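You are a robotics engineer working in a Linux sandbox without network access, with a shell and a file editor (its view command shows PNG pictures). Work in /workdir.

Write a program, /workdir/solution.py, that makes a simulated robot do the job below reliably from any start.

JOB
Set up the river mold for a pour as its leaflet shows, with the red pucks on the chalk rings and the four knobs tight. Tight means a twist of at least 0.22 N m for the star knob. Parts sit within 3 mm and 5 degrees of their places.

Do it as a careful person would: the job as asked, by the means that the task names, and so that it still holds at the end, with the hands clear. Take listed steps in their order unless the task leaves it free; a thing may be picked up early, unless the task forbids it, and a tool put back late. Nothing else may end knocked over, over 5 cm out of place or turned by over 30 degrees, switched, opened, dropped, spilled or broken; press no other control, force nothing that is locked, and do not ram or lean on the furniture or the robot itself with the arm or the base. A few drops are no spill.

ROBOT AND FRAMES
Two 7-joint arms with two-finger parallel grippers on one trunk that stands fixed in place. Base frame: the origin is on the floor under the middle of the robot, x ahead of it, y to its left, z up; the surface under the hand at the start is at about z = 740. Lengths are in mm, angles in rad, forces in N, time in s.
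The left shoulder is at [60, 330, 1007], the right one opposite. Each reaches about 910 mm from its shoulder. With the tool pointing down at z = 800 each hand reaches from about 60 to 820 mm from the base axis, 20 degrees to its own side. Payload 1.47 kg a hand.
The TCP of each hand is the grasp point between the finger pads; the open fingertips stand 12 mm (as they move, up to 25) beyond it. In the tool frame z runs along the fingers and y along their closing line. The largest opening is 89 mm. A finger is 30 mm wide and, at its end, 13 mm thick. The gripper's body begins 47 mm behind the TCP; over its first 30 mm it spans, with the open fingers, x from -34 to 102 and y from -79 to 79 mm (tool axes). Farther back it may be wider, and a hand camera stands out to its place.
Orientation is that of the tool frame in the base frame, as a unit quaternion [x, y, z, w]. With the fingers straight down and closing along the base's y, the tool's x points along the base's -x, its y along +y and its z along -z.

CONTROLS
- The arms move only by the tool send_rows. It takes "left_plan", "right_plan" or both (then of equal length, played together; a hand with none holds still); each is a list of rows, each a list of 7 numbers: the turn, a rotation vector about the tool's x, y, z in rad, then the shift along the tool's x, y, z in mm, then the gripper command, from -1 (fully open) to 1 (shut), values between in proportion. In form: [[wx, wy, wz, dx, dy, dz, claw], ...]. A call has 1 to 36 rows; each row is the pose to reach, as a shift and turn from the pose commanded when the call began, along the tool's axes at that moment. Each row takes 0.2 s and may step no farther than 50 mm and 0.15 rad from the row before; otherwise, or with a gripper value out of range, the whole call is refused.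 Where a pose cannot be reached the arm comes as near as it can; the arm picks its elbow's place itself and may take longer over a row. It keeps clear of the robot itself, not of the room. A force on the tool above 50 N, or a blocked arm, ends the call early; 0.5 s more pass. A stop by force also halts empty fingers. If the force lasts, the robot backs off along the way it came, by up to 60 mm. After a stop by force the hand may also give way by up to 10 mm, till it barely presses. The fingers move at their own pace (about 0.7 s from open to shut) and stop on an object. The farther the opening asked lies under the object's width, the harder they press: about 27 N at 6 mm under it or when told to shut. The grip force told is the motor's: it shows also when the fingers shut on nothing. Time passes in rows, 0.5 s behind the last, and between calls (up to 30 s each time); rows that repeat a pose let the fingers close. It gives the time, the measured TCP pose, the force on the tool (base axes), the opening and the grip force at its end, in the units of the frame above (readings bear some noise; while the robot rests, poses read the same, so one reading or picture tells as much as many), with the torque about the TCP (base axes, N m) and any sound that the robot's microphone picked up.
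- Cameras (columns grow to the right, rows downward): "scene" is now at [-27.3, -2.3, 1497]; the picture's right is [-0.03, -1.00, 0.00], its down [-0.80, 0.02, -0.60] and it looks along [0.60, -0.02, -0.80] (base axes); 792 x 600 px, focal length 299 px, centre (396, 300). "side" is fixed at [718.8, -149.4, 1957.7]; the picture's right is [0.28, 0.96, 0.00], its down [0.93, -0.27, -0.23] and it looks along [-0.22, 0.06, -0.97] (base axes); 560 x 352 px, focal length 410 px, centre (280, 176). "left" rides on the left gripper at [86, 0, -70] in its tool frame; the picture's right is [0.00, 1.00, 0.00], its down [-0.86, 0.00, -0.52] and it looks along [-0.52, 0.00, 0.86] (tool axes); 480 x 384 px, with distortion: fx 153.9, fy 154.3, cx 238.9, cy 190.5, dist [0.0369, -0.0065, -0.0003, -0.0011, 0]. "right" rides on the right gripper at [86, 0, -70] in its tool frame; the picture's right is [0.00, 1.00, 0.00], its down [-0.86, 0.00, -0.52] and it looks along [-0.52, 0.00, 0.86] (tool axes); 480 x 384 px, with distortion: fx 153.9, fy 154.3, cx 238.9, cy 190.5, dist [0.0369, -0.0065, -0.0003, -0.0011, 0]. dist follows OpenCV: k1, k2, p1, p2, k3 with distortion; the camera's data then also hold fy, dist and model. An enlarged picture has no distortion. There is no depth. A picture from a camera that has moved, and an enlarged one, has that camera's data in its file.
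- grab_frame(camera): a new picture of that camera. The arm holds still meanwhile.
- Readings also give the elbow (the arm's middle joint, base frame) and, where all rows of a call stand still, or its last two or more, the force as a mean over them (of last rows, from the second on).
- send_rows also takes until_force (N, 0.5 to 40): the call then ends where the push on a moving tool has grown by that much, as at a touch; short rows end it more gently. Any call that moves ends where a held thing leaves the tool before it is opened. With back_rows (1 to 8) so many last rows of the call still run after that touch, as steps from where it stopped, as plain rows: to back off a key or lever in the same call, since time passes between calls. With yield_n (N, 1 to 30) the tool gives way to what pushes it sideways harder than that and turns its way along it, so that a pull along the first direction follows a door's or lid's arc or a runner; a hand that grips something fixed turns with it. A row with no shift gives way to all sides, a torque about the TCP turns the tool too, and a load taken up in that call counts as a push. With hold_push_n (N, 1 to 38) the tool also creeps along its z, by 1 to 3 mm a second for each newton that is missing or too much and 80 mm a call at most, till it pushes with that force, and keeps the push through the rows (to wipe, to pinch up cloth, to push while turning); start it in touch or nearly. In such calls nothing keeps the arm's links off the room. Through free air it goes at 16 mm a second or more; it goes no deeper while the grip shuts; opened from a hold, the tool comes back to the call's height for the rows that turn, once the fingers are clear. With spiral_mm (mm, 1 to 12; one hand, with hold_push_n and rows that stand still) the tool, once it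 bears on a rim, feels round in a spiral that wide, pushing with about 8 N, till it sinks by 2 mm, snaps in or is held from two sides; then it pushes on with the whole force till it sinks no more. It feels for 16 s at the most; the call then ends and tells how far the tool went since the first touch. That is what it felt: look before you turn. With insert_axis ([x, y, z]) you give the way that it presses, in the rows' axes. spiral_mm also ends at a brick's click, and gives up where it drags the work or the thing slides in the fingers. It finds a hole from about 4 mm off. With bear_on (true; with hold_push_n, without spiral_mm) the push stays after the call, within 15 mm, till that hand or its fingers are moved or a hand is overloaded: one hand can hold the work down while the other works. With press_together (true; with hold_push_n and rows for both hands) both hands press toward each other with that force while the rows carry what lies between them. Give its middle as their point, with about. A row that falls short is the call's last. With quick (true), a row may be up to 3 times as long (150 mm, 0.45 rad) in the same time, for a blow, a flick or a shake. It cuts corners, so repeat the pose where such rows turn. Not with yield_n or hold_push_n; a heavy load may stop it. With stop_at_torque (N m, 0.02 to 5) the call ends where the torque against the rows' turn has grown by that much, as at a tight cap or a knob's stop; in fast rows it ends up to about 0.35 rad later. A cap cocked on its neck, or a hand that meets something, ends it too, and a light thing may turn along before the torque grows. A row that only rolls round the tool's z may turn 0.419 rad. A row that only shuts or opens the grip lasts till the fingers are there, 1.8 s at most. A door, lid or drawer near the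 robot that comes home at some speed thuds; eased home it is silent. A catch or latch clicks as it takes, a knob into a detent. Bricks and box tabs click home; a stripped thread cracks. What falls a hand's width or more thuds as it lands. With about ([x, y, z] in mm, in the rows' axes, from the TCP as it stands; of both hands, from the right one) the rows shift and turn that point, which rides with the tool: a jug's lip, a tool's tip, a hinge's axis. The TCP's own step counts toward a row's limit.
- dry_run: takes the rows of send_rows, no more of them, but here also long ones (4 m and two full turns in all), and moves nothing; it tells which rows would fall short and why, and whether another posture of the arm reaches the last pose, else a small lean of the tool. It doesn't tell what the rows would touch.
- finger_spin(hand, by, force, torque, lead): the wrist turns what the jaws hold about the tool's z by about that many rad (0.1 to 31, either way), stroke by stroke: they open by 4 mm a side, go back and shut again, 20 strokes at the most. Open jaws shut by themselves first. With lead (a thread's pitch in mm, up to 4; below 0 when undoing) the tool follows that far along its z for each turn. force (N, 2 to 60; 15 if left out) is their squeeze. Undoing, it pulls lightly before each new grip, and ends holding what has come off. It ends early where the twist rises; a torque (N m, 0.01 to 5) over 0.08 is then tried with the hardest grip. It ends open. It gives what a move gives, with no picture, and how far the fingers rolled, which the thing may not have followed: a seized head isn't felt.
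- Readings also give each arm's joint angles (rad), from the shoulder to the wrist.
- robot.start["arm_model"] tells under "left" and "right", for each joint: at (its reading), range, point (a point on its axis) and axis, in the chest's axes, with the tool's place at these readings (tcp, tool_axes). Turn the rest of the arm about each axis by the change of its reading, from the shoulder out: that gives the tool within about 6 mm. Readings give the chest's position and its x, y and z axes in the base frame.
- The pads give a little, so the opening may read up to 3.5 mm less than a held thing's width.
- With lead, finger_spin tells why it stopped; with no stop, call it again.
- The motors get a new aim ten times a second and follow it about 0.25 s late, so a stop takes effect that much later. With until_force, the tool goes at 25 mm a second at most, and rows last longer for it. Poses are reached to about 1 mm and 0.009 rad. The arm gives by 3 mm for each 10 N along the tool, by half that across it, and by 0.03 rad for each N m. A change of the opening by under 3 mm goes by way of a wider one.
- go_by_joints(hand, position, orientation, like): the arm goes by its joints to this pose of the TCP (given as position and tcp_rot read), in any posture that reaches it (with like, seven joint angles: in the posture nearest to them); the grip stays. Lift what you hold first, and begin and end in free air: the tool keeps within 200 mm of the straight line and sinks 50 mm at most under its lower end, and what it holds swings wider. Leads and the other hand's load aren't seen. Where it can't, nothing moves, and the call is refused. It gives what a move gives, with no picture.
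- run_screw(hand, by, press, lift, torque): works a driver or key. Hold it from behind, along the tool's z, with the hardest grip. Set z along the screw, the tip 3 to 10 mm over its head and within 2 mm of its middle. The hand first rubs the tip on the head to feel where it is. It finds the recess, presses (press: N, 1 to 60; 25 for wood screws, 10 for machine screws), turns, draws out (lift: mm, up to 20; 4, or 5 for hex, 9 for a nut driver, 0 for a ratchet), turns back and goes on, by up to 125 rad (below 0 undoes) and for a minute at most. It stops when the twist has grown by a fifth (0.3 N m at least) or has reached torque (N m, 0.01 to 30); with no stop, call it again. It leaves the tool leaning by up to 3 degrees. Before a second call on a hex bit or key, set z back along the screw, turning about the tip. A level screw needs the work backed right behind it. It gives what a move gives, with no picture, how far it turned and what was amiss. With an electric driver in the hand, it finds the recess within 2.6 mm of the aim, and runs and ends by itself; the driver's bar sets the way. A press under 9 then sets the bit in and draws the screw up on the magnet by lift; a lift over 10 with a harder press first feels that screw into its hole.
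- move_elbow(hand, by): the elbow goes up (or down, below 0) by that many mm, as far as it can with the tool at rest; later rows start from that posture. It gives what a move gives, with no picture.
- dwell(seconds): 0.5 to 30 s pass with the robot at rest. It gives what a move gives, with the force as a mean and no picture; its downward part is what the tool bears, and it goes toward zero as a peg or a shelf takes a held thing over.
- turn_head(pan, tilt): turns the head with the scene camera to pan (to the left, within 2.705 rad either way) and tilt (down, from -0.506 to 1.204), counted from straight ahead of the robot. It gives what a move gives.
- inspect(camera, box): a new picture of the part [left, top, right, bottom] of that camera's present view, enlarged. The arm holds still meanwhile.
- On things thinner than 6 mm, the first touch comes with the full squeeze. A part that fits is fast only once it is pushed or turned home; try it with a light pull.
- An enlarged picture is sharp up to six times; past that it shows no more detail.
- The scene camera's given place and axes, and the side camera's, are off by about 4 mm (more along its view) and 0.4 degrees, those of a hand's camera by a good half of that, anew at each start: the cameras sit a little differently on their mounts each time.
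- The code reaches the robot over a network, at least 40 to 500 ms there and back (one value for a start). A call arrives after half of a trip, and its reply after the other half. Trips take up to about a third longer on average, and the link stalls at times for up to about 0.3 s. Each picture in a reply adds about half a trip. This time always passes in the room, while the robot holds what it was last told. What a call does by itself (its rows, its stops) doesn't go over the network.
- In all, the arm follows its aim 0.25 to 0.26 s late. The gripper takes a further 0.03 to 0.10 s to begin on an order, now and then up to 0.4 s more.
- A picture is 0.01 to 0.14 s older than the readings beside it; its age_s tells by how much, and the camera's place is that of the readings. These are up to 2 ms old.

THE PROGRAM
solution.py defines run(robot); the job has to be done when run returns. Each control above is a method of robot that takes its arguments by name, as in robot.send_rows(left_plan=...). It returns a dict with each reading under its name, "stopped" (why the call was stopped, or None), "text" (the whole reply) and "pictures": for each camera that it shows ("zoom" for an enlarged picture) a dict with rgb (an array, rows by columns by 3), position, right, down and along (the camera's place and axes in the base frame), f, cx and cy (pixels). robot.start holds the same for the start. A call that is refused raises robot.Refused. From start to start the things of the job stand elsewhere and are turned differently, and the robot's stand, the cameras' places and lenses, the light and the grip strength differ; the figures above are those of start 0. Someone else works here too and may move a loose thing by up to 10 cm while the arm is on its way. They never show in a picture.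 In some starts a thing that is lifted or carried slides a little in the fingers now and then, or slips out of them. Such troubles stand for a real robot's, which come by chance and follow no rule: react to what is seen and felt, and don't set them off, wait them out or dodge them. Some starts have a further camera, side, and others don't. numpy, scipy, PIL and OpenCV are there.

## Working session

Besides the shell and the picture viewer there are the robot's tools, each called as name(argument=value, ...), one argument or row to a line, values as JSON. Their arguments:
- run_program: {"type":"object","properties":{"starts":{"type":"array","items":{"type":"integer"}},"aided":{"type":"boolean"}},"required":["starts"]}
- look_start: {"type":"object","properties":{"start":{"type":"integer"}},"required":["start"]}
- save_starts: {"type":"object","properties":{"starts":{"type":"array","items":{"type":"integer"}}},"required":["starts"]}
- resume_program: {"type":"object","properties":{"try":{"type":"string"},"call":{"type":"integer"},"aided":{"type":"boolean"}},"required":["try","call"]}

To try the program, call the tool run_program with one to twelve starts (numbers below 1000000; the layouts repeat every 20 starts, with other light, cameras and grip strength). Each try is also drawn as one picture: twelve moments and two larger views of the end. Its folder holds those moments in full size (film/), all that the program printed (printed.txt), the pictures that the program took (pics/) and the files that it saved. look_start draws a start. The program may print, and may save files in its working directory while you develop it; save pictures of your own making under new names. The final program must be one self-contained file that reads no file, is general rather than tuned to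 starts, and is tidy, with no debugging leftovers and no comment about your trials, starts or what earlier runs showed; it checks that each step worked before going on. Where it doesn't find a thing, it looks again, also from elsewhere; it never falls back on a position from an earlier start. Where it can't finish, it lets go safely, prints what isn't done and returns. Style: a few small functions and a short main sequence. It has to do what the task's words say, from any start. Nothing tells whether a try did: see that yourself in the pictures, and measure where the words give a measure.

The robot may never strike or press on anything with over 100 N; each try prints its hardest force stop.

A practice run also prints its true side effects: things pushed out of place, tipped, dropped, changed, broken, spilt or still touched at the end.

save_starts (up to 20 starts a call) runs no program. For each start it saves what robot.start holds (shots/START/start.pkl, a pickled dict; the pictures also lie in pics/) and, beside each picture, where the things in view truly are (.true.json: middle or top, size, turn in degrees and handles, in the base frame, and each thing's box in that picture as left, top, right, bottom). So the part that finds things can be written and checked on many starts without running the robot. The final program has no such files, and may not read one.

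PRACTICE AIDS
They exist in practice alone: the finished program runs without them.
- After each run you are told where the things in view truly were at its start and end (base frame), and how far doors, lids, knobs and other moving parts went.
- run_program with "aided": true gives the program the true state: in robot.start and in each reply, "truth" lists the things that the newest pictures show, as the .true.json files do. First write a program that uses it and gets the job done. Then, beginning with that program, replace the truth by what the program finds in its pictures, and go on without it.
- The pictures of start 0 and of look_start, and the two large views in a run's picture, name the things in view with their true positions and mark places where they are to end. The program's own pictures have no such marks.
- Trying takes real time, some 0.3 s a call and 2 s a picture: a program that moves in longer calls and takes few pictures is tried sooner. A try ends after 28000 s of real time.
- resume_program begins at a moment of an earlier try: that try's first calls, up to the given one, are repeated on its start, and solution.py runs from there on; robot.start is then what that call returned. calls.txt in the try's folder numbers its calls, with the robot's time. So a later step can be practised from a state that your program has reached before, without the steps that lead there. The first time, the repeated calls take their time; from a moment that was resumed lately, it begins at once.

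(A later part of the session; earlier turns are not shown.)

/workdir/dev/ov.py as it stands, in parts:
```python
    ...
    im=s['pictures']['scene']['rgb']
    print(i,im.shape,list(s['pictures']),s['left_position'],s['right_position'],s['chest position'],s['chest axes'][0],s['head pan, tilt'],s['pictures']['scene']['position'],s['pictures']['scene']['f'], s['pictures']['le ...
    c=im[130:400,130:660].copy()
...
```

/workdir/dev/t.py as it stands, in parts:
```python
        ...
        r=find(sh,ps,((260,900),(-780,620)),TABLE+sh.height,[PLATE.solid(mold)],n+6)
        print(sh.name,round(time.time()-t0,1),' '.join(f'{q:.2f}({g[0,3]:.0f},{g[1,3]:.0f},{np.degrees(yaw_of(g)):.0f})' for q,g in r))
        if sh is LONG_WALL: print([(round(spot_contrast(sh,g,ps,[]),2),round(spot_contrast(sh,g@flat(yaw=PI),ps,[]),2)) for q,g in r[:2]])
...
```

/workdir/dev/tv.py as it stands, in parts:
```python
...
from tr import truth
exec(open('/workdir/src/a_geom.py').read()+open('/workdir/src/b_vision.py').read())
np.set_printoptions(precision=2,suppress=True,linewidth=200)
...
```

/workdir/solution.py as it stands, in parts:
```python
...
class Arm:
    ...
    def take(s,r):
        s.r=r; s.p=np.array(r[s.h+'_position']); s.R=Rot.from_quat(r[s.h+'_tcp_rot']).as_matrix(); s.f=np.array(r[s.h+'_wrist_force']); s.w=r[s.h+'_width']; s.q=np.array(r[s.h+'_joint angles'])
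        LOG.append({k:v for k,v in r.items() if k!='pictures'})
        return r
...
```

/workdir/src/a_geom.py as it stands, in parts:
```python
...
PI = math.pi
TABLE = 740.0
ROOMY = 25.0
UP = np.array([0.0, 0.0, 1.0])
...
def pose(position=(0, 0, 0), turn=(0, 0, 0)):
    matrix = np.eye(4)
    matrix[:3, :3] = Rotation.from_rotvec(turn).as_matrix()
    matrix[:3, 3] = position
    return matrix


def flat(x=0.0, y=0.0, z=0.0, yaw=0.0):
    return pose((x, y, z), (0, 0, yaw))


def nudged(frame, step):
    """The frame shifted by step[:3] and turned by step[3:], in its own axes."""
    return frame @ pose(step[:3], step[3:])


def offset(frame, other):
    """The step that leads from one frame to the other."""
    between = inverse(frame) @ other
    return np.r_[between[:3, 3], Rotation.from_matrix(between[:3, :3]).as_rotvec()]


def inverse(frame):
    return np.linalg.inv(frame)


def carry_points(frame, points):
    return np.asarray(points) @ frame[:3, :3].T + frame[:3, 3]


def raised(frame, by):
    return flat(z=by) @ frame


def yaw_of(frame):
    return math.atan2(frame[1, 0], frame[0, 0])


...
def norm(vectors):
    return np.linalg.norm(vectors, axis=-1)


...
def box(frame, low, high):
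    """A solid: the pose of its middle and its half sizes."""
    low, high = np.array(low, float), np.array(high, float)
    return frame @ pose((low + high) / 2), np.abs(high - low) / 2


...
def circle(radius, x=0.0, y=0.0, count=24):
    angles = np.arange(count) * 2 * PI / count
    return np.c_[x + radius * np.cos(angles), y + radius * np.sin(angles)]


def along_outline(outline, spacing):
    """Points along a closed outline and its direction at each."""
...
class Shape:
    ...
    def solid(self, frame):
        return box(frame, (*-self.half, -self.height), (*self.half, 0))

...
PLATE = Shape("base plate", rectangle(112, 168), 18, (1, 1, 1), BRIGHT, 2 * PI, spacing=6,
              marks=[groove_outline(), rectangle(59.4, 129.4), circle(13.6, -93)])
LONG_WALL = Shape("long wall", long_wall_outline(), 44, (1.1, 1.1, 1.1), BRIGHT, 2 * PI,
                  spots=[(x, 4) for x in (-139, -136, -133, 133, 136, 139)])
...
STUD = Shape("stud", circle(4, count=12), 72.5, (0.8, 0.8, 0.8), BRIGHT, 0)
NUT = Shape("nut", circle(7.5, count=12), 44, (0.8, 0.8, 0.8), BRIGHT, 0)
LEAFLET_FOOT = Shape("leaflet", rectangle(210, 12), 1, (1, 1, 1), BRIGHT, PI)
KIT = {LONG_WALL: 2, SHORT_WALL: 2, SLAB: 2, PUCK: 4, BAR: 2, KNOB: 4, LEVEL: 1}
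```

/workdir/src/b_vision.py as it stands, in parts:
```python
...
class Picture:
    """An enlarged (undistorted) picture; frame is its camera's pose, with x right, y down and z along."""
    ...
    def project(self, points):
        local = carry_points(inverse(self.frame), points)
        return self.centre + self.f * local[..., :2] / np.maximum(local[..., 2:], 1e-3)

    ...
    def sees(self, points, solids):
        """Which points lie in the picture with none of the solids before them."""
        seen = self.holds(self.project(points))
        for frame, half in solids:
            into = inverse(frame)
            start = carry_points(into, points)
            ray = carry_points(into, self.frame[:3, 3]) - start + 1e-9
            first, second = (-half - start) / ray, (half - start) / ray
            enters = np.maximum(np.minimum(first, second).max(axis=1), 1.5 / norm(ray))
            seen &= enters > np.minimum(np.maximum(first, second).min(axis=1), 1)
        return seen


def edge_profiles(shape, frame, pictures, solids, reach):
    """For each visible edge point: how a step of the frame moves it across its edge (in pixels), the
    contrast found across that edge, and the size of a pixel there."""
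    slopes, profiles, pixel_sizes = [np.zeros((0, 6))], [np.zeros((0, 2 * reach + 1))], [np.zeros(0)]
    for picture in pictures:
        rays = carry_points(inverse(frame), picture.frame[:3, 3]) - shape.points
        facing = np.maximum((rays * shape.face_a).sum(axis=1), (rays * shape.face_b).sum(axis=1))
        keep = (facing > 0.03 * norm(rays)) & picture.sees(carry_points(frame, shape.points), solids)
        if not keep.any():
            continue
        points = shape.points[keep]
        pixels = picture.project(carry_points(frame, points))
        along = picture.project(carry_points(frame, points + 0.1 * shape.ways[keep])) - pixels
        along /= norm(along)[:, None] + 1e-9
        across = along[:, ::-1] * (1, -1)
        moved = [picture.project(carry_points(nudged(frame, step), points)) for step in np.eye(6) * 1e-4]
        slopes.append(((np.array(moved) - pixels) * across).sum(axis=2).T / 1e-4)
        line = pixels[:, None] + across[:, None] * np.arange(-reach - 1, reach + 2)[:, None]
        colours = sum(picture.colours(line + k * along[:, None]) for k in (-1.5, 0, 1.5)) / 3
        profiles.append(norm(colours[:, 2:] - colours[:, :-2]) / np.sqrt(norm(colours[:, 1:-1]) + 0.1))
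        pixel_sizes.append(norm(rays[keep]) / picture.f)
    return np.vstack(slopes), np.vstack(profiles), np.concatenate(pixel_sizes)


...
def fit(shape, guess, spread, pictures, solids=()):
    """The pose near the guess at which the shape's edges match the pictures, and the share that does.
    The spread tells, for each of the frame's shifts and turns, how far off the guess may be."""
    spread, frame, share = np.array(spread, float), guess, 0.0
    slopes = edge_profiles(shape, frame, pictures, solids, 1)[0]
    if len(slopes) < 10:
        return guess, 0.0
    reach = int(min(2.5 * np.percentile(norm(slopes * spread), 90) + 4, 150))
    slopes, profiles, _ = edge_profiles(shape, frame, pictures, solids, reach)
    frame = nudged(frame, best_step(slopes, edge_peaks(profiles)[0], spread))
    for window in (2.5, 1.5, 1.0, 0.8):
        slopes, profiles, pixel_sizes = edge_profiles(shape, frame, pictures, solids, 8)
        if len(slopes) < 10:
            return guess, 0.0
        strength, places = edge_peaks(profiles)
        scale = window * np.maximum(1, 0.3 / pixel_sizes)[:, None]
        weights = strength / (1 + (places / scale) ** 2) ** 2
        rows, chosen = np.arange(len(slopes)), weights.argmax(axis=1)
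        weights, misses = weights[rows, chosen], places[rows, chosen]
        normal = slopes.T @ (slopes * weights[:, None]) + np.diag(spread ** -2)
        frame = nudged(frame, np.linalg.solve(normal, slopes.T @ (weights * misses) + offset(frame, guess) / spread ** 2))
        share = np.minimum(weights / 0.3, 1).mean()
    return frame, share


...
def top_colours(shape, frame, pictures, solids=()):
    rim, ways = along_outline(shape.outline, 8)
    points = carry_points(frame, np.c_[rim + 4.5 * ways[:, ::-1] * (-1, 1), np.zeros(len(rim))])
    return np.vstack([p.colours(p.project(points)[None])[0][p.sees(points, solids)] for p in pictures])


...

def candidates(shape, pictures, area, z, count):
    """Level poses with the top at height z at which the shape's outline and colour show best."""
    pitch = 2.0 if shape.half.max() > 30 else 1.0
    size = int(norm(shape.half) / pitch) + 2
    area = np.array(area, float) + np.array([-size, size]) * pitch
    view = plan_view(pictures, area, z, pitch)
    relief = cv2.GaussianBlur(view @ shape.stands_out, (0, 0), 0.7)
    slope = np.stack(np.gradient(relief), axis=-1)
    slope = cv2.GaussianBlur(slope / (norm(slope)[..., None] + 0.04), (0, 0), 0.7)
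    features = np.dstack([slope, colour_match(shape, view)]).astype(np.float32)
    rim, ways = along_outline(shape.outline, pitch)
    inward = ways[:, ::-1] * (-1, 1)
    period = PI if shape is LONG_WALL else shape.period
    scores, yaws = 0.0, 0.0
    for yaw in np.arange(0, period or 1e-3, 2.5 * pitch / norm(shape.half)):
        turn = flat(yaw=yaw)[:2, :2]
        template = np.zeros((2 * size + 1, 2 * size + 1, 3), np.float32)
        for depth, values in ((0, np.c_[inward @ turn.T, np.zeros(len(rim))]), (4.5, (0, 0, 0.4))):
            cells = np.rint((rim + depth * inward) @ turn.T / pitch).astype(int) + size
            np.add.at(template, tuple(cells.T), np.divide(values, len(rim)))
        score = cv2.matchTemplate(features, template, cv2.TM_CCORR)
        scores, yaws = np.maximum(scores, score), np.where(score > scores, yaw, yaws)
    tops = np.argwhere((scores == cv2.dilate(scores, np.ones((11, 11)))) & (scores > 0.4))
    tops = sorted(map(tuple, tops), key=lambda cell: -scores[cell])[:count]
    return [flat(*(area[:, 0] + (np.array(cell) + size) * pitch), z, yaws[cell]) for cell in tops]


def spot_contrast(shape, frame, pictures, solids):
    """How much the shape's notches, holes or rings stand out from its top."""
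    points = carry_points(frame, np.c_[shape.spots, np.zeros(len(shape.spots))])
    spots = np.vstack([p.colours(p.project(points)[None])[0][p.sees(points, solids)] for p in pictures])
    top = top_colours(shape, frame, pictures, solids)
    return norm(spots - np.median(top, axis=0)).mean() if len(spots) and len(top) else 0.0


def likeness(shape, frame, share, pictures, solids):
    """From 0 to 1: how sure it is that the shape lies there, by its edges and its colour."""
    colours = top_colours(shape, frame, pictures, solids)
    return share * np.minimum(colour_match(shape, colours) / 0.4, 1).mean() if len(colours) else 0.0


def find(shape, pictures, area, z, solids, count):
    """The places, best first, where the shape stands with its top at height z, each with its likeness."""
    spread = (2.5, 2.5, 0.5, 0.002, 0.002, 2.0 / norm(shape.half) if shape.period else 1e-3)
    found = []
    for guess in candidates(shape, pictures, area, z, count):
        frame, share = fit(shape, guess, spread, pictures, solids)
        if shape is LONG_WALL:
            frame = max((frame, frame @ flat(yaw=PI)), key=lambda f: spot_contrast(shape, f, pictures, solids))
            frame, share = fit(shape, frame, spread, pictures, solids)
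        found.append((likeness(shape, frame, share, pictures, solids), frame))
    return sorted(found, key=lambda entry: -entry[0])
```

```bash
cd /workdir/src; python3 - <<'EOF'
s=open('b_vision.py').read()
s=s.replace("""        share = np.minimum(weights / 0.3, 1).mean()
    return frame, share
""","""    telling = slopes[:, :2] ** 2 * pixel_sizes[:, None] ** 2 + 0.01
    return frame, (np.minimum(weights / 0.3, 1) @ telling / telling.sum(axis=0)).mean()
""")
s=s.replace("spread, frame, share = np.array(spread, float), guess, 0.0","spread, frame = np.array(spread, float), guess")
s=s.replace("def candidates(shape, pictures, area, z, count):","def candidates(shape, pictures, area, z):")
s=s.replace("    tops = sorted(map(tuple, tops), key=lambda cell: -scores[cell])[:count]\n","    tops = sorted(map(tuple, tops), key=lambda cell: -scores[cell])\n")
i=s.index("def find(")
s=s[:i]+'''def settle(shape, guess, pictures, solids, play=2.5):
    """The likeness and the pose of a part that stands upright within the play of the guess."""
    spread = (play, play, 0.6, 0.003, 0.003, 0.8 * play / norm(shape.half) if shape.period else 1e-3)
    frame, share = fit(shape, guess, spread, pictures, solids)
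    return likeness(shape, frame, share, pictures, solids), flat(*frame[:2, 3], guess[2, 3], yaw_of(frame))

'''
open('b_vision.py','w').write(s)
EOF
cat > c_arm.py <<'EOF'

# ---------------------------------------------------------------- the robot

class Trouble(Exception):
    """A step did not work."""


HAND_CAMERA = pose((85.6, 0, -70), (0, -0.5440, 0)) @ flat(yaw=PI / 2)
UPPER_ARM, FOREARM, WRIST_SIDE, WRIST_DROP = 297.7, 351.2, 76.0, 247.0
OPEN = 89.0


def tip_beyond(opening):
    """How far the fingertips stand beyond the TCP."""
    return np.interp(opening, (0, 18, 36, 53, 71, 89), (24.8, 25.2, 24.5, 23.2, 19.8, 12.5))


def hand_boxes(opening):
    """The gripper as pairs of corners in the tool frame; the camera comes last."""
    inner, tip = opening / 2, tip_beyond(opening)
    finger = [(15, 0, 13, 40, 0), (16, -2, 17, 52, 38), (16, 0, 32, 72, 50)]
    boxes = [((-x, side * (inner + y0), tip - z0), (x, side * (inner + y1), tip - z1))
             for x, y0, y1, z0, z1 in finger for side in (-1, 1)]
    return boxes + [((-7, -87, -95), (7, 87, -46)), ((-30, -50, -150), (30, 50, -49)),
                    ((-50, -42, -290), (42, 42, -100)), ((50, -20, -130), (104, 20, -54))]


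def hand_points(opening):
    """Points on the gripper's underside and on its edges."""
    points = []
    for index, (low, high) in enumerate(hand_boxes(opening)):
        pitch = 4 if index < 2 else 8
        x, y = np.meshgrid(*[np.linspace(a, b, int(abs(b - a) / pitch) + 2) for a, b in zip(low[:2], high[:2])])
        points.append(np.c_[x.ravel(), y.ravel(), np.full(x.size, high[2])])
        points += [[(a, b, z) for a in (low[0], high[0]) for b in np.linspace(low[1], high[1], 3)]
                   for z in np.arange(low[2], high[2], 20)]
    return np.vstack(points)


def pointing_down(position, yaw):
    """The tool pose with the fingers straight down and the hand camera toward the yaw."""
    return flat(*position, yaw) @ pose(turn=(PI, 0, 0))


class Camera:
    def __init__(self, robot, name):
        self.robot, self.name = robot, name
        self.lens = robot.start["pictures"][name]
        self.mount, self.white = np.eye(4), np.full(3, 210.0)

    def shoot(self, frame, points):
        """An enlarged picture that holds the points, with the camera at about that frame."""
        size = np.array(self.lens["rgb"].shape[1::-1])
        local = carry_points(inverse(frame), points)
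        rays = np.clip(local[:, :2] / np.maximum(local[:, 2:], 1), -1.7, 1.7)
        rays *= 1 + self.lens.get("dist", [0])[0] * np.minimum(norm(rays), 1.2)[:, None] ** 2
        pixels = np.clip(rays * self.lens["f"] + (self.lens["cx"], self.lens["cy"]), 0, size)
        low, high = pixels.min(axis=0), pixels.max(axis=0)
        half = np.maximum((high - low) / 2, size / 12)
        middle = np.clip((low + high) / 2, half, size - half)
        reply = self.robot.inspect(camera=self.name, box=[int(v) for v in (*(middle - half), *(middle + half))])
        DBG.pic(self.name, reply)  #DBG
        return Picture(reply["pictures"]["zoom"], self.mount, self.white)


class Arm:
    def __init__(self, robot, side):
        self.robot, self.side = robot, side
        self.sign = 1 if side == "left" else -1
        self.shoulder = np.array([60.0, 330.0 * self.sign, 1007.0])
        self.camera = Camera(robot, side)
        self.opening = OPEN
        self.parked = False
        self.read(robot.start)

    def read(self, reply):
        DBG.reply(self, reply)  #DBG
        self.pose = pose(reply[self.side + "_position"], Rotation.from_quat(reply[self.side + "_tcp_rot"]).as_rotvec())
        self.width = reply[self.side + "_width"]
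        self.force = np.array(reply.get(self.side + "_mean force", reply[self.side + "_wrist_force"]))
        self.elbow = np.array(reply[self.side + "_elbow"])
        self.stopped, self.text = reply["stopped"], reply["text"]

    def rows(self, steps, **options):
        claw = float(np.clip(1 - 2 * self.opening / OPEN, -1, 1))
        plan = [[*map(float, step[3:]), *map(float, step[:3]), claw] for step in steps]
        self.read(self.robot.send_rows(**{self.side + "_plan": plan}, **options))

    def move(self, target, pace=25.0, **options):
        """Goes straight to the target; tells whether it got there without a stop."""
        step = offset(self.pose, target)
        count = min(int(max(norm(step[:3]) / pace, norm(step[3:]) / 0.1)) + 1, 36)
        self.rows([step * (i + 1) / count for i in range(count)], **options)
        return not self.stopped

    def open_to(self, opening):
        self.opening = opening
        self.rows([np.zeros(6)])

    def posture(self, target, slack=10.0):
        """The joint angles, with the elbow on top, that reach the target; None if it is out of reach."""
        axis = target[:3, 2]
        toward = target[:3, 3] - WRIST_DROP * axis - self.shoulder
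        azimuth = math.atan2(toward[1], toward[0])
        radial = np.array([math.cos(azimuth), math.sin(azimuth), 0])
        ahead = radial - (radial @ axis) * axis
        wrist = toward - WRIST_SIDE * ahead / norm(ahead)
        span = norm(wrist)
        roll = math.atan2(target[:3, 1] @ ahead, target[:3, 0] @ ahead)
        if not 200 < span < UPPER_ARM + FOREARM - slack or abs(roll) > PI - 0.2:
            return None
        lift = math.acos((UPPER_ARM ** 2 + span ** 2 - FOREARM ** 2) / (2 * UPPER_ARM * span))
        bend = math.acos((span ** 2 - UPPER_ARM ** 2 - FOREARM ** 2) / (2 * UPPER_ARM * FOREARM))
        shoulder, elbow = math.atan2(wrist @ radial, wrist[2]) - lift - 0.177, bend + 0.4
        return np.array([-self.sign * azimuth, shoulder, 0, elbow, 0,
                         PI - shoulder - elbow - math.asin(axis @ radial), self.sign * roll])

    def drawn_in(self, target):
        """The target, moved toward the shoulder and turned as far as it takes to reach it."""
        inward = (self.shoulder - target[:3, 3]) * (1, 1, 0)
        for distance, turn in itertools.product(range(0, 400, 3), (0, 0.1, -0.1, 0.25)):
            nearer = pose(inward / norm(inward) * distance) @ target @ flat(yaw=turn)
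            if self.posture(nearer, 8) is not None:
                return nearer
        raise Trouble("a place is out of reach")

    def between(self, start, end, share):
        """A pose on the arc round the shoulder from start to end."""
        ends = []
        for frame in (start, end):
            x, y, z = frame[:3, 3] - self.shoulder
            local = flat(yaw=-math.atan2(y, x)) @ frame
            tilt = Rotation.align_vectors([local[:3, 2]], [-UP])[0].as_rotvec()
            ends.append(np.array([math.atan2(y, x), math.hypot(x, y), z, yaw_of(pose(turn=-tilt) @ local), *tilt]))
        azimuth, radius, z, yaw, *tilt = ends[0] + share * (ends[1] - ends[0])
        return flat(*self.shoulder, azimuth) @ pose((radius, 0, z), tilt) @ pointing_down((0, 0, 0), yaw)

    def swing(self, target):
        """Goes to the target by the joints, in legs, from and to free air."""
        start, self.parked = self.pose, False
        legs = int(norm(target[:3, 3] - start[:3, 3]) / 450) + 1
        for leg in range(legs):
            goal = self.drawn_in(self.between(start, target, (leg + 1) / legs))
            self.read(self.robot.go_by_joints(hand=self.side, position=goal[:3, 3].tolist(),
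                                              orientation=Rotation.from_matrix(goal[:3, :3]).as_quat().tolist(),
                                              like=self.posture(goal, 0).tolist()))
            if self.stopped:
                return False
        return True

    def look(self, points):
        picture = self.camera.shoot(self.pose @ HAND_CAMERA, points)
        self.pose = picture.given @ inverse(HAND_CAMERA)
        return picture

    def solids(self):
        """What the arm hides from a camera."""
        wrist = carry_points(self.pose, (0, 0, -WRIST_DROP))
        forearm = pose(self.elbow, Rotation.align_vectors([wrist - self.elbow], [UP])[0].as_rotvec())
        return [box(self.pose, *corners) for corners in hand_boxes(self.width)] + [
            box(forearm, (-55, -55, -50), (55, 55, norm(wrist - self.elbow) + 30))]

EOF
python3 - <<'EOF'
import re
s=open('/workdir/src/b_vision.py').read()
s=s.replace("""            enters = np.maximum(np.minimum(first, second).max(axis=1), 1.5 / norm(ray))
            seen &= enters > np.minimum(np.maximum(first, second).min(axis=1), 1)
""","""            enters = np.maximum(np.minimum(first, second).max(axis=1), 1.5 / norm(ray))
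            leaves = np.maximum(first, second).min(axis=1)
            seen &= (enters > leaves) | (leaves > 1)
""")
open('/workdir/src/b_vision.py','w').write(s)
EOF
cat > d_bench.py <<'EOF'

# ---------------------------------------------------------------- the bench

WORK_AREA = ((250, 900), (-780, 620))
STUDS = [(x, y) for y in (75, -75) for x in (90, -90)]
SURE = 0.6


class Part:
    def __init__(self, shape, frame):
        self.shape, self.frame, self.seat = shape, frame, None

    def corners(self, margin=0.0, frame=None):
        half = self.shape.half + margin
        corners = itertools.product((-half[0], half[0]), (-half[1], half[1]), (margin / 2, -self.shape.height))
        return carry_points(self.frame if frame is None else frame, list(corners))


class Bench:
    """What is known of the mold and of the parts, and the ways to look at them."""

    def __init__(self, robot):
        self.robot = robot
        self.arms = [Arm(robot, "left"), Arm(robot, "right")]
        self.head, self.head_frame = Camera(robot, "scene"), None
        self.plate, self.studs, self.leaflet, self.parts = None, [], None, []
        self.safe_z = TABLE + 123

    @property
    def mold(self):
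        return self.plate.frame

    def things(self, but=None):
        return [thing for thing in (self.plate, *self.studs, *self.parts) if thing is not but]

    def solids(self, but=None):
        """All that may hide something from a camera."""
        return [t.shape.solid(t.frame) for t in self.things(but)] + [s for arm in self.arms for s in arm.solids()]

    def clearance(self, points, but=None):
        """How far the points keep from the things on the table and from the leaning leaflet."""
        low, high = points.min(axis=0) - ROOMY, points.max(axis=0) + ROOMY
        near = [t for t in self.things(but) if t.frame[2, 3] > low[2]
                and norm(np.clip(t.frame[:2, 3], low[:2], high[:2]) - t.frame[:2, 3]) < norm(t.shape.half)]
        return min([t.shape.clearance(t.frame, points) for t in near] + [self.leaflet_clearance(points)])

    def leaflet_clearance(self, points):
        if self.leaflet is None:
            return ROOMY
        along, behind, above = carry_points(inverse(self.leaflet), points).T
        return min(ROOMY, np.maximum(np.abs(along) - 215, 0.5 * above - 0.87 * (behind + 22)).min())

    def rise(self, arm, load=None):
        """Lifts the hand till it and its load are clear of everything; tells whether nothing stopped it."""
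        lowest = min(carry_points(arm.pose, hand_points(arm.width) if load is None else load)[:, 2].min(),
                     carry_points(arm.pose, (0, 0, 25))[2])
        if self.safe_z - lowest < 3:
            return True
        top = raised(arm.pose, self.safe_z - lowest)
        if arm.posture(top, 8) is None and self.safe_z - lowest > 55 and not arm.move(raised(arm.pose, 50)):
            return False
        return arm.move(arm.drawn_in(top))

    def park(self, *arms):
        for arm in arms or self.arms:
            if not arm.parked:
                self.rise(arm)
                arm.parked = arm.swing(pointing_down((250, 560 * arm.sign, 1000), 0))

    def head_view(self, points):
        picture = self.head.shoot(self.head_frame, points)
        picture.frame = self.head_frame
        return picture

    def survey_views(self):
        self.park()
        (x0, x1), (y0, y1) = WORK_AREA
        return [self.head_view(list(itertools.product((x0, x1), (y - 30, y + (y1 - y0) / 3 + 30), (TABLE, TABLE + 45))))
                for y in np.linspace(y0, y1, 4)[:-1]]

    def find_plate(self):
        """Finds the base plate with the head, turning it further if need be."""
        for pan in (-0.1, 0.2, -0.4):
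            self.robot.turn_head(pan=pan, tilt=0.93)
            self.head_frame = Picture(self.robot.grab_frame(camera="scene")["pictures"]["scene"]).given
            pictures = self.survey_views()
            guesses = candidates(PLATE, pictures, ((330, 720), (-400, 300)), TABLE + PLATE.height)[:2]
            fits = [fit(PLATE, guess @ flat(yaw=yaw), (3, 3, 3, 0.005, 0.005, 0.02), pictures)
                    for guess in guesses for yaw in (0, PI)]
            frame, share = max(fits, key=lambda entry: entry[1], default=(None, 0))
            if share > SURE:
                self.plate = Part(PLATE, flat(*frame[:2, 3], TABLE + PLATE.height, yaw_of(frame)))
                return
        raise Trouble("the base plate is not to be seen")

    def plate_views(self, arm):
        """The hand camera's given pose and the plate as seen from it, with the wrist turned four ways."""
        views = []
        toward = self.mold[:3, 3] - arm.shoulder
        for turn in (2.4, 0.8, -0.8, -2.4):
            yaw = math.atan2(toward[1], toward[0]) + turn
            arm.swing(pointing_down(self.mold[:3, 3] + (0, 0, 150), yaw))
            picture = arm.look(self.plate.corners(15))
            frame, share = fit(PLATE, self.mold, (5, 5, 4, 0.006, 0.006, 0.015), [picture], arm.solids())
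            frame, share = fit(PLATE, frame, (1.5, 1.5, 1.5, 0.005, 0.005, 0.005), [picture], arm.solids())
            DBG.fit('cal', PLATE, frame, share, [picture], arm.solids())  #DBG
            if share > SURE:
                views.append((picture.given, inverse(picture.frame) @ frame))
                white = np.median(top_colours(PLATE, frame, [picture], arm.solids()), axis=0) * arm.camera.white
        if len(views) < 3:
            raise Trouble(f"the {arm.side} hand camera does not show the base plate")
        arm.camera.white = white
        self.park(arm)
        return views

    def calibrate(self):
        """Works out where the plate truly is and how the cameras sit on their mounts."""
        views = [self.plate_views(arm) for arm in self.arms]
        reading, mounting = np.repeat([0.5, 0.0015], 3), np.repeat([2.0, 0.0035], 3)

        def misses(x):
            mold = self.mold @ flat(x[0], x[1], 0, x[2])
            return np.concatenate([offset(nudged(given, mount), mold @ inverse(seen)) / reading
                                   for mount, own in zip((x[3:9], x[9:]), views) for given, seen in own]
                                  + [x[3:9] / mounting, x[9:] / mounting])

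        x = least_squares(misses, np.zeros(15), x_scale=np.r_[1, 1, 0.003, mounting, mounting]).x
        DBG.say('calibration', x * np.r_[1, 1, 1000, 1, 1, 1, 1000, 1000, 1000, 1, 1, 1, 1000, 1000, 1000], misses(x).reshape(-1, 6).std(0))  #DBG
        self.plate.frame = self.mold @ flat(x[0], x[1], 0, x[2])
        for arm, mount in zip(self.arms, (x[3:9], x[9:])):
            arm.camera.mount = nudged(np.eye(4), mount)
        self.studs = [Part(shape, self.mold @ flat(x, y, shape.height)) for x, y in STUDS for shape in (STUD, NUT)]
        picture = self.head_view(self.plate.corners(25))
        for spread in ((6, 6, 5, 0.008, 0.008, 0.012), (2, 2, 4, 0.01, 0.01, 0.005)):
            frame, share = fit(PLATE, self.mold, spread, [picture], self.solids(self.plate))
            picture.frame = self.head_frame = self.mold @ inverse(frame) @ picture.frame
        DBG.fit('head', PLATE, self.mold, share, [picture], self.solids(self.plate))  #DBG
        DBG.say('mold', self.mold[:3, 3], yaw_of(self.mold), 'head', offset(picture.given, self.head_frame) * [1, 1, 1, 1000, 1000, 1000])  #DBG
        if share < SURE:
            raise Trouble("the head camera does not show the base plate")
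        self.head.white = np.median(top_colours(PLATE, self.mold, [picture]), axis=0) * self.head.white

    def is_free(self, shape, frame, but=None):
        """Whether a part could stand there without being inside something else."""
        inner = along_outline(shape.outline * (1 - 3 / shape.half), 6)[0]
        points = carry_points(frame, np.c_[inner, np.full(len(inner), 3 - shape.height)])
        return self.clearance(points, but) > 0

    def search(self, shape, pictures, area, z, count, but=None):
        """The poses, best first, of parts of this shape that are not known yet."""
        solids, found = self.solids(but), []
        guesses = (guess for guess in candidates(shape, pictures, area, z) if self.is_free(shape, guess, but))
        for guess in itertools.islice(guesses, count + 6):
            sureness, frame = settle(shape, guess, pictures, solids)
            if shape is LONG_WALL:
                sides = frame, frame @ flat(yaw=PI)
                sureness, frame = settle(shape, max(sides, key=lambda f: spot_contrast(shape, f, pictures, solids)), pictures, solids)
            found.append((sureness, frame))
        DBG.say('search', shape.name, ' '.join(f'{q:.2f}({g[0,3]:.0f},{g[1,3]:.0f},{np.degrees(yaw_of(g)):.0f})' for q, g in sorted(found, key=lambda entry: -entry[0])[:count + 3]))  #DBG
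        return [frame for sureness, frame in sorted(found, key=lambda entry: -entry[0]) if sureness > SURE]

    def survey(self, shapes):
        """Looks afresh, with the head, for the loose parts of these shapes."""
        pictures = self.survey_views()
        if self.leaflet is None:
            x, y = self.mold[:2, 3]
            for foot in candidates(LEAFLET_FOOT, pictures, ((x + 200, x + 420), (y - 250, y + 250)), TABLE):
                if abs(yaw_of(foot) - PI / 2) < 0.4:
                    self.leaflet = foot @ flat(yaw=PI)
                    break
        self.parts = [part for part in self.parts if part.seat is not None or part.shape not in shapes]
        for shape in shapes:
            self.add_found(shape, pictures, WORK_AREA, TABLE + shape.height)

    def missing(self, shape):
        return KIT[shape] - sum(part.shape is shape for part in self.parts)

    def add_found(self, shape, pictures, area, z):
        for frame in self.search(shape, pictures, area, z, self.missing(shape)) if self.missing(shape) else ():
            if self.missing(shape) and self.is_free(shape, frame):
                self.parts.append(Part(shape, frame))

    def register(self, arm, pictures):
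        """Corrects the arm's pose, and that of its pictures, by where these show the base plate."""
        spread = (0.7, 0.7, 0.7, 0.002, 0.002, 0.002)
        frame, share = fit(PLATE, self.mold, spread, pictures, self.solids(self.plate))
        DBG.fit('reg', PLATE, frame, share, pictures, self.solids(self.plate))  #DBG
        if share > 0.4:
            correction = self.mold @ inverse(frame)
            arm.pose = correction @ arm.pose
            for picture in pictures:
                picture.frame = correction @ picture.frame

EOF
cat > dbg.py <<'EOF'
import pickle, time  #DBG
np.set_printoptions(precision=2, suppress=True, linewidth=220)  #DBG
class DBG:  #DBG
    n = 0; t = 0; log = []; truth = []; k = 0; t0 = time.time()  #DBG
    def say(*a): print(f'[{DBG.t:.0f}s #{DBG.n}]', *a, flush=True)  #DBG
    def pic(name, reply): DBG.truth = reply.get('truth', [])  #DBG
    def reply(arm, r):  #DBG
        DBG.t = r['t']; DBG.n = getattr(arm.robot, '_n', 0)  #DBG
        known = ('t', 'left_', 'right_', 'chest', 'head pan', 'left joints allow', 'right joints allow')  #DBG
        extra = [l for l in r['text'].split('\n') if not l.startswith(('t:',) + known[1:])]  #DBG
        if extra: DBG.say('   >', arm.side, ' | '.join(extra).replace("; the commanded pose now lies on the row's line, as far along as the tool got", '').replace('the force on the tool changed by as much as was asked', 'touch'), r[arm.side + '_wrist_force'], r[arm.side + '_ft_torque'])  #DBG
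    def fit(tag, shape, frame, share, pictures, solids):  #DBG
        ims = []  #DBG
        for p in pictures:  #DBG
            im = np.clip(p.image * 215, 0, 255).astype(np.uint8)[..., ::-1].copy()  #DBG
            rays = carry_points(inverse(frame), p.frame[:3, 3]) - shape.points  #DBG
            facing = np.maximum((rays * shape.face_a).sum(axis=1), (rays * shape.face_b).sum(axis=1))  #DBG
            keep = (facing > 0.03 * norm(rays)) & p.sees(carry_points(frame, shape.points), solids)  #DBG
            for u in p.project(carry_points(frame, shape.points[keep])): cv2.circle(im, (int(u[0] * 16 - 8), int(u[1] * 16 - 8)), 14, (255, 0, 255), -1, cv2.LINE_AA, 4)  #DBG
            ims.append(cv2.resize(im, (im.shape[1] * 384 // im.shape[0], 384), interpolation=cv2.INTER_AREA))  #DBG
        DBG.k += 1; im = np.hstack(ims); cv2.putText(im, f'{DBG.k} {tag} {shape.name} {share:.2f} t={DBG.t:.0f}', (5, 18), 0, 0.55, (0, 255, 255), 2)  #DBG
        cv2.imwrite(f'd{DBG.k:03d}_{tag}.jpg', im, [1, 88])  #DBG
def six(d): return np.r_[d[:3], np.array(d[3:]) * 1000].round(1)  #DBG

EOF
cat > ../build.sh <<'EOF'
#!/bin/bash
# build.sh [extra main file]  -> solution.py with debug lines
cd /workdir/src
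cat a_geom.py dbg.py b_vision.py c_arm.py d_bench.py $(ls e_*.py f_*.py 2>/dev/null) > ../solution.py
[ -n "$1" ] && cat "$1" >> ../solution.py
python3 -m py_compile ../solution.py && wc -l ../solution.py
EOF
chmod +x ../build.sh
cat > x1.py <<'EOF'
def run(robot):
    b = Bench(robot); b.find_plate(); b.calibrate(); b.survey(list(KIT))
    arm = b.arms[0]
    arm.swing(pointing_down(b.mold[:3,3]+(0,0,150), PI/2*-1))
    arm.move(pointing_down(b.mold[:3,3]+(0,0,110), PI/2*-1))
    rng=np.random.default_rng(0)
    def meas():
        ps=[arm.look(b.plate.corners(10))]; p0=arm.pose; b.register(arm,ps); return p0
    meas(); ref=arm.pose
    for mode in range(3):
      for i in range(10):
        before=arm.pose
        d=np.r_[rng.normal(size=2)*.8,0,0,0,rng.normal()*.003] if mode<2 else np.zeros(6)
        if mode==0: arm.rows([d])
        else: arm.rows([d*.5+[0,0,-8,0,0,0],d+[0,0,-8,0,0,0],d+[0,0,-4,0,0,0],d])
        rd=arm.pose; p0=meas()
        DBG.say(mode,'asked',six(d),'err',six(offset(before,arm.pose)-d),'camread',six(offset(arm.pose,p0)),'tcpread',six(offset(arm.pose,rd)))
      p=b.head_view(b.plate.corners(25)); f,q=fit(PLATE,b.mold,(1,1,1,.003,.003,.003),[p],b.solids(b.plate)); DBG.say('head',six(offset(b.mold,f)),q)
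EOF
../build.sh x1.py
```

```text
775 ../solution.py
```

run_program(
  starts=[0],
)

```text
start 0: the program ran to its end; ended at 124 s after 101 calls; force stops 0; side effects: none; picture: runs/007_start0/film.png
truly, at the start (base frame, mm): long mold wall middle [552.0, 167.0, 762.0], turned 8.0 degrees; short mold wall middle [526.0, 296.0, 762.0], turned -90.0 degrees; walnut slab middle [499.0, -283.0, 751.0], turned -3.0 degrees; clamp bar middle [550.0, -477.0, 748.0], turned 95.0 degrees; long mold wall middle [621.0, 241.0, 762.0], turned 0.0 degrees; short mold wall middle [473.0, 448.0, 762.0], turned -171.0 degrees; walnut slab middle [579.0, -381.0, 751.0], turned 177.0 degrees; clamp bar middle [522.0, -568.0, 748.0], turned 89.0 degrees; hold-down puck middle [394.0, 268.0, 751.0], turned -28.0 degrees; hold-down puck middle [592.0, 349.0, 751.0], turned 151.0 degrees; hold-down puck middle [722.0, 369.0, 751.0], turned -177.0 degrees; hold-down puck middle [368.0, 171.0, 751.0], turned -3.0 degrees; bubble level middle [522.0, 363.0, 747.0], turned -8.0 degrees; star knob middle [695.0, -13.0, 750.0], turned 96.0 degrees; star knob middle [738.0, 75.0, 750.0], turned -113.0 degrees; star knob middle [756.0, -224.0, 750.0], turned -169.0 degrees
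truly, at the end (base frame, mm): long mold wall middle [552.0, 167.0, 762.0], turned 8.0 degrees; short mold wall middle [526.0, 296.0, 762.0], turned -90.0 degrees; walnut slab middle [499.0, -283.0, 751.0], turned -3.0 degrees; clamp bar middle [550.0, -477.0, 748.0], turned 95.0 degrees; long mold wall middle [621.0, 241.0, 762.0], turned 0.0 degrees; short mold wall middle [473.0, 448.0, 762.0], turned -171.0 degrees; walnut slab middle [579.0, -381.0, 751.0], turned 177.0 degrees; clamp bar middle [522.0, -568.0, 748.0], turned 89.0 degrees; hold-down puck middle [394.0, 268.0, 751.0], turned -28.0 degrees; hold-down puck middle [592.0, 349.0, 751.0], turned 151.0 degrees; hold-down puck middle [722.0, 369.0, 751.0], turned -177.0 degrees; hold-down puck middle [368.0, 171.0, 751.0], turned -3.0 degrees; bubble level middle [522.0, 363.0, 747.0], turned -8.0 degrees; star knob middle [695.0, -13.0, 750.0], turned 96.0 degrees; star knob middle [738.0, 75.0, 750.0], turned -113.0 degrees; star knob middle [756.0, -224.0, 750.0], turned -169.0 degrees
1] 1 asked [-0.3  1.2  0.   0.   0.   5.9] err [ 0.2 -0.5 -0.2  0.4 -0.3  3.2] camread [ 1.   1.   0.4 -0.5 -0.6  0.7] tcpread [-0.4  0.1  1.  -1.5 -0.6  1.4]
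[103s #73] 1 asked [1.4 1.1 0.  0.  0.  1.1] err [-0.4 -0.9  0.5 -1.3 -1.4 -1.1] camread [ 1.4  0.2  0.6 -0.7 -1.7 -0.3] tcpread [-0.3  1.1 -0.  -0.2  0.8  1.4]
[104s #75] 1 asked [-1. -0.  0.  0.  0.  2.] err [ 0.8  1.1  0.2  1.7  1.1 -1.9] camread [-0.2  0.9 -0.3 -0.2 -0.7  0.2] tcpread [ 0.3  0.2  0.2 -1.9 -0.3  1.3]
[106s #77] 1 asked [-1.   0.3  0.   0.   0.   1.3] err [-0.5 -1.3 -0.2 -0.1  0.5 -1.9] camread [ 0.7  0.4 -0.3 -0.3 -0.2 -1.3] tcpread [ 1.7  0.1 -0.6 -1.8 -0.8  1.8]
[108s #79] 1 asked [ 0.6 -0.9  0.   0.   0.  -2. ] err [-0.4  1.  -0.5 -0.2 -0.2  2.3] camread [ 1.2  0.6  0.1 -0.  -0.3 -0.8] tcpread [-0.1  0.8  0.8 -0.2  0.8  1.5]
[108s #79] head [ 0.  -0.1 -0.  -0.  -0.  -0.1] 0.998490499125489
[110s #82] 2 asked [0. 0. 0. 0. 0. 0.] err [-0.2  0.1 -0.6  0.4  0.1 -0.1] camread [ 1.2  0.5  0.2 -0.3 -0.4 -0.8] tcpread [-0.   0.8  0.9 -0.5  0.7  1.6]
[111s #84] 2 asked [0. 0. 0. 0. 0. 0.] err [ 0.8 -0.4  1.7 -0.9 -0.4 -0.1] camread [ 1.5  1.7  0.8 -0.9 -0.2 -0.7] tcpread [ 0.6  0.4 -0.1 -1.1 -0.4  1.6]
[113s #86] 2 asked [0. 0. 0. 0. 0. 0.] err [-0.6  0.7 -0.2  0.7  0.3  0. ] camread [ 0.9  1.   0.3 -0.6 -0.4  0.9] tcpread [ 0.5  1.   1.  -1.7 -0.7 -1.2]
[114s #88] 2 asked [0. 0. 0. 0. 0. 0.] err [ 0.4  0.3  0.2 -0.3 -0.   0.1] camread [ 0.7  1.   0.4 -0.5 -0.5  0.7] tcpread [ 0.5  1.   1.1 -1.4 -0.7 -1.3]
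[116s #90] 2 asked [0. 0. 0. 0. 0. 0.] err [-0.3 -0.2  0.2 -0.   0.1  0.4] camread [ 0.6  0.9  0.2 -0.4 -0.7  0.5] tcpread [ 0.5  1.   1.  -1.4 -0.7  1.1]
[118s #92] 2 asked [0. 0. 0. 0. 0. 0.] err [ 0.1 -0.2 -0.4  0.  -0.1 -0.4] camread [ 0.6  0.9  0.4 -0.5 -0.5  0.7] tcpread [ 0.5  1.1  1.1 -1.4 -0.6  1.5]
[119s #94] 2 asked [0. 0. 0. 0. 0. 0.] err [ 1.4  0.5 -0.7  0.9 -0.9 -0.2] camread [ 0.1  1.3 -0.3  0.2 -1.7 -0.8] tcpread [-0.3  1.   1.9 -2.3  0.3  1.7]
[121s #96] 2 asked [0. 0. 0. 0. 0. 0.] err [-0.5 -0.9 -0.6 -0.5  0.5 -0. ] camread [ 0.   1.  -0.9 -0.4 -0.7 -0.5] tcpread [-0.3  0.7  0.3 -1.8 -0.3  1.7]
[122s #98] 2 asked [0. 0. 0. 0. 0. 0.] err [-1.  -0.1  1.  -1.   0.5  0.2] camread [-0.2 -0.2  1.2 -0.6 -0.2  0.6] tcpread [-0.8 -0.4  1.4 -0.8 -0.7  1.5]
[124s #100] 2 asked [0. 0. 0. 0. 0. 0.] err [ 1.2 -0.6 -1.2  0.8 -0.3 -0. ] camread [ 1.2  1.8  0.  -1.  -1.1 -0.3] tcpread [-0.9  0.3 -0.1 -0.2  0.9  1.5]
[124s #100] head [-0.  -0.1 -0.  -0.   0.  -0.1] 0.9992461670950752
```

```bash
cd /workdir; cut -c1-190 runs/007_start0/printed.txt | head -28; cat > dev/m.py <<'EOF'
import sys,glob,cv2,numpy as np
d=glob.glob(f'/workdir/runs/{sys.argv[1]}*')[0]
fs=[]
for a in sys.argv[2:]:
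    if '-' in a and a[0].isdigit(): lo,hi=map(int,a.split('-')); ks=range(lo,hi+1)
    elif a.isdigit(): ks=[int(a)]
    else: fs+=sorted(glob.glob(f'{d}/{a}')); continue
    for k in ks: fs+=glob.glob(f'{d}/d{k:03d}_*.jpg')
ims=[cv2.imread(f) for f in fs]; ims=[cv2.resize(i,(i.shape[1]*384//i.shape[0],384),interpolation=cv2.INTER_AREA) for i in ims]
rows=[[]];W=1500
for i in ims:
    if sum(x.shape[1] for x in rows[-1])+i.shape[1]>W and rows[-1]: rows.append([])
    rows[-1].append(i)
rows=[np.hstack(r) for r in rows]; W=max(r.shape[1] for r in rows)
cv2.imwrite('/workdir/dev/a.png',np.vstack([np.pad(r,((0,0),(0,W-r.shape[1]),(0,0))) for r in rows]))
EOF
python3 dev/m.py 007_start0 1-3 8-10
```

```text
[51s #31] calibration [ 4.38  3.98 -2.51  1.99  0.53  7.19  2.14  2.69 -2.84  1.49 -0.86  1.49  2.8  -2.93  1.38] [1.42 0.92 1.45 1.35 1.1  0.5 ]
[51s #31] mold [515.1  -79.66 758.  ] 0.0023989091524032773 head [ 2.36  0.55 -0.58  5.88 -7.18  7.71]
[51s #31] search long wall 0.83(551,167,8) 0.80(620,241,0) 0.55(526,163,8) 0.49(576,170,8) 0.48(645,241,0)
[51s #31] search short wall 0.93(525,296,1) 0.78(471,448,99) 0.45(394,21,90) 0.41(394,-176,90) 0.33(394,-123,90)
[51s #31] search slab 0.81(500,-282,-3) 0.80(578,-380,177) 0.27(456,-279,-4) 0.21(868,-607,-180) 0.20(759,-607,-180)
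[51s #31] search puck 0.94(367,171,-0) 0.93(392,267,-0) 0.85(590,348,-0) 0.81(720,369,-0) 0.22(701,360,-0) 0.18(575,339,-0)
[51s #31] search clamp bar 0.88(550,-476,5) 0.87(522,-567,179) 0.55(507,559,-180) 0.43(592,559,-180) 0.42(560,559,-180)
[51s #31] search knob 0.94(736,76,31) 0.92(726,-71,20) 0.90(755,-223,46) 0.88(693,-13,23) 0.49(745,-221,45) 0.48(716,-71,23) 0.44(683,-14,28)
[51s #31] search level 0.90(520,362,-0)
[82s #40] 0 asked [ 0.1 -0.1  0.   0.   0.   1.9] err [-0.3  0.  -0.  -0.1  0.4 -2.1] camread [ 0.9 -0.2 -0.3 -0.2 -2.   0.9] tcpread [ 0.3  0.5  0.6  0.4 -1.1 -1.5]
[83s #42] 0 asked [ 0.1 -0.4  0.   0.   0.   1.1] err [-1.3  1.4 -0.9  0.7  0.3 -1.3] camread [ 0.9  0.3 -0.1 -0.1 -1.2 -0. ] tcpread [ 0.3 -0.1  1.  -0.3 -1.5 -1.4]
[84s #44] 0 asked [ 1.   0.8  0.   0.   0.  -2.1] err [-0.   0.3  0.  -0.8  0.   2.2] camread [-0.6  1.6 -0.3 -1.  -1.2  0.8] tcpread [ 0.  -0.3  1.   0.5 -1.5 -1.4]
[85s #46] 0 asked [-1.  -0.5  0.   0.   0.   0.1] err [-0.2  0.3 -0.1 -0.1  0.4 -0.3] camread [ 0.4 -0.5  0.5 -0.5 -0.8 -0.7] tcpread [-0.4  0.5 -1.   0.5 -1.9 -1.2]
[86s #48] 0 asked [-1.9 -0.2  0.   0.   0.  -3.7] err [ 0.8  0.1  0.3  0.8 -0.1  3.9] camread [ 1.5 -0.1  0.4 -0.3 -0.5 -0.6] tcpread [-0.4  0.5  0.8 -0.2 -1.9 -1.3]
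[87s #50] 0 asked [-0.6 -0.4  0.   0.   0.  -0.9] err [ 0.4 -0.6  0.2 -1.3 -0.7  1.2] camread [-0.2  0.4 -0.3 -0.9 -1.9  0.6] tcpread [ 0.7  0.7  0.1  1.1 -1.1 -1.5]
[88s #52] 0 asked [ 0.3  0.8  0.   0.   0.  -0.4] err [-0.4  0.3 -1.   1.5  1.8  0.2] camread [-0.3 -0.2  0.6 -0.  -1.4 -0.1] tcpread [-0.2  0.5  0.2 -0.4 -2.9 -1.4]
[89s #54] 0 asked [ 1.1 -0.5  0.   0.   0.   1.1] err [ 0.  -0.4  0.2 -1.  -1.7 -0.9] camread [ 0.2  0.8  0.7 -0.5 -0.6  0. ] tcpread [-0.5  0.9  1.3  0.6 -1.3 -1.5]
[90s #56] 0 asked [ 0.7  0.1  0.   0.   0.  -2.2] err [-0.7  0.  -0.1  0.6 -0.  -7.1] camread [ 1.6  0.7 -0.7 -0.3 -1.3 -1.9] tcpread [-0.5  0.9  1.2  0.1 -1.3  2.2]
[91s #58] 0 asked [-0.7 -0.4  0.   0.   0.   0.7] err [ 0.7  0.4  0.  -0.  -0.1 -0.4] camread [ 1.6  0.7 -0.6 -0.3 -1.2 -1.8] tcpread [-0.5  0.9  1.2  0.1 -1.2  1.9]
[91s #58] head [ 0.  -0.1 -0.  -0.  -0.  -0.1] 0.998799662581459
[93s #61] 1 asked [-0.8 -0.2  0.   0.   0.  -0.5] err [-0.7 -0.9  1.6 -1.4  0.3  0.5] camread [ 1.   0.6  0.  -0.8 -0.3 -0.2] tcpread [-0.7 -0.6  1.   1.5 -1.5  1.9]
[95s #63] 1 asked [0.4 0.2 0.  0.  0.  1.1] err [-0.4 -1.  -1.2  0.8 -0.2 -1. ] camread [ 1.6  1.8  0.2 -0.7 -0.  -0.5] tcpread [ 0.4  1.2  1.   0.7 -1.3  1.8]
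[96s #65] 1 asked [-0.5 -0.1  0.   0.   0.   2.4] err [ 0.8  0.7  0.5 -0.5 -0.2  6.1] camread [ 0.   0.7  0.4 -0.8 -0.9  0.2] tcpread [ 0.5  1.2  1.  -1.6 -1.2  0.4]
[98s #67] 1 asked [ 1.2 -1.   0.   0.   0.   4.5] err [-0.1  1.1 -0.3  0.5  0.1 -4.6] camread [-0.1  1.5  0.2 -0.6 -1.4 -0.5] tcpread [-0.3  1.1  0.7 -2.2 -1.2  0.5]
[100s #69] 1 asked [1.1 0.6 0.  0.  0.  0.8] err [-0.3  0.3 -0.2 -1.1 -0.4 -0.8] camread [-0.1  0.5  0.4 -0.9 -2.3  0.1] tcpread [-0.8  0.1  0.2 -1.  -0.8  0.5]
[101s #71] 1 asked [-0.3  1.2  0.   0.   0.   5.9] err [ 0.2 -0.5 -0.2  0.4 -0.3  3.2] camread [ 1.   1.   0.4 -0.5 -0.6  0.7] tcpread [-0.4  0.1  1.  -1.5 -0.6  1.4]
[103s #73] 1 asked [1.4 1.1 0.  0.  0.  1.1] err [-0.4 -0.9  0.5 -1.3 -1.4 -1.1] camread [ 1.4  0.2  0.6 -0.7 -1.7 -0.3] tcpread [-0.3  1.1 -0.  -0.2  0.8  1.4]
[104s #75] 1 asked [-1. -0.  0.  0.  0.  2.] err [ 0.8  1.1  0.2  1.7  1.1 -1.9] camread [-0.2  0.9 -0.3 -0.2 -0.7  0.2] tcpread [ 0.3  0.2  0.2 -1.9 -0.3  1.3]
```

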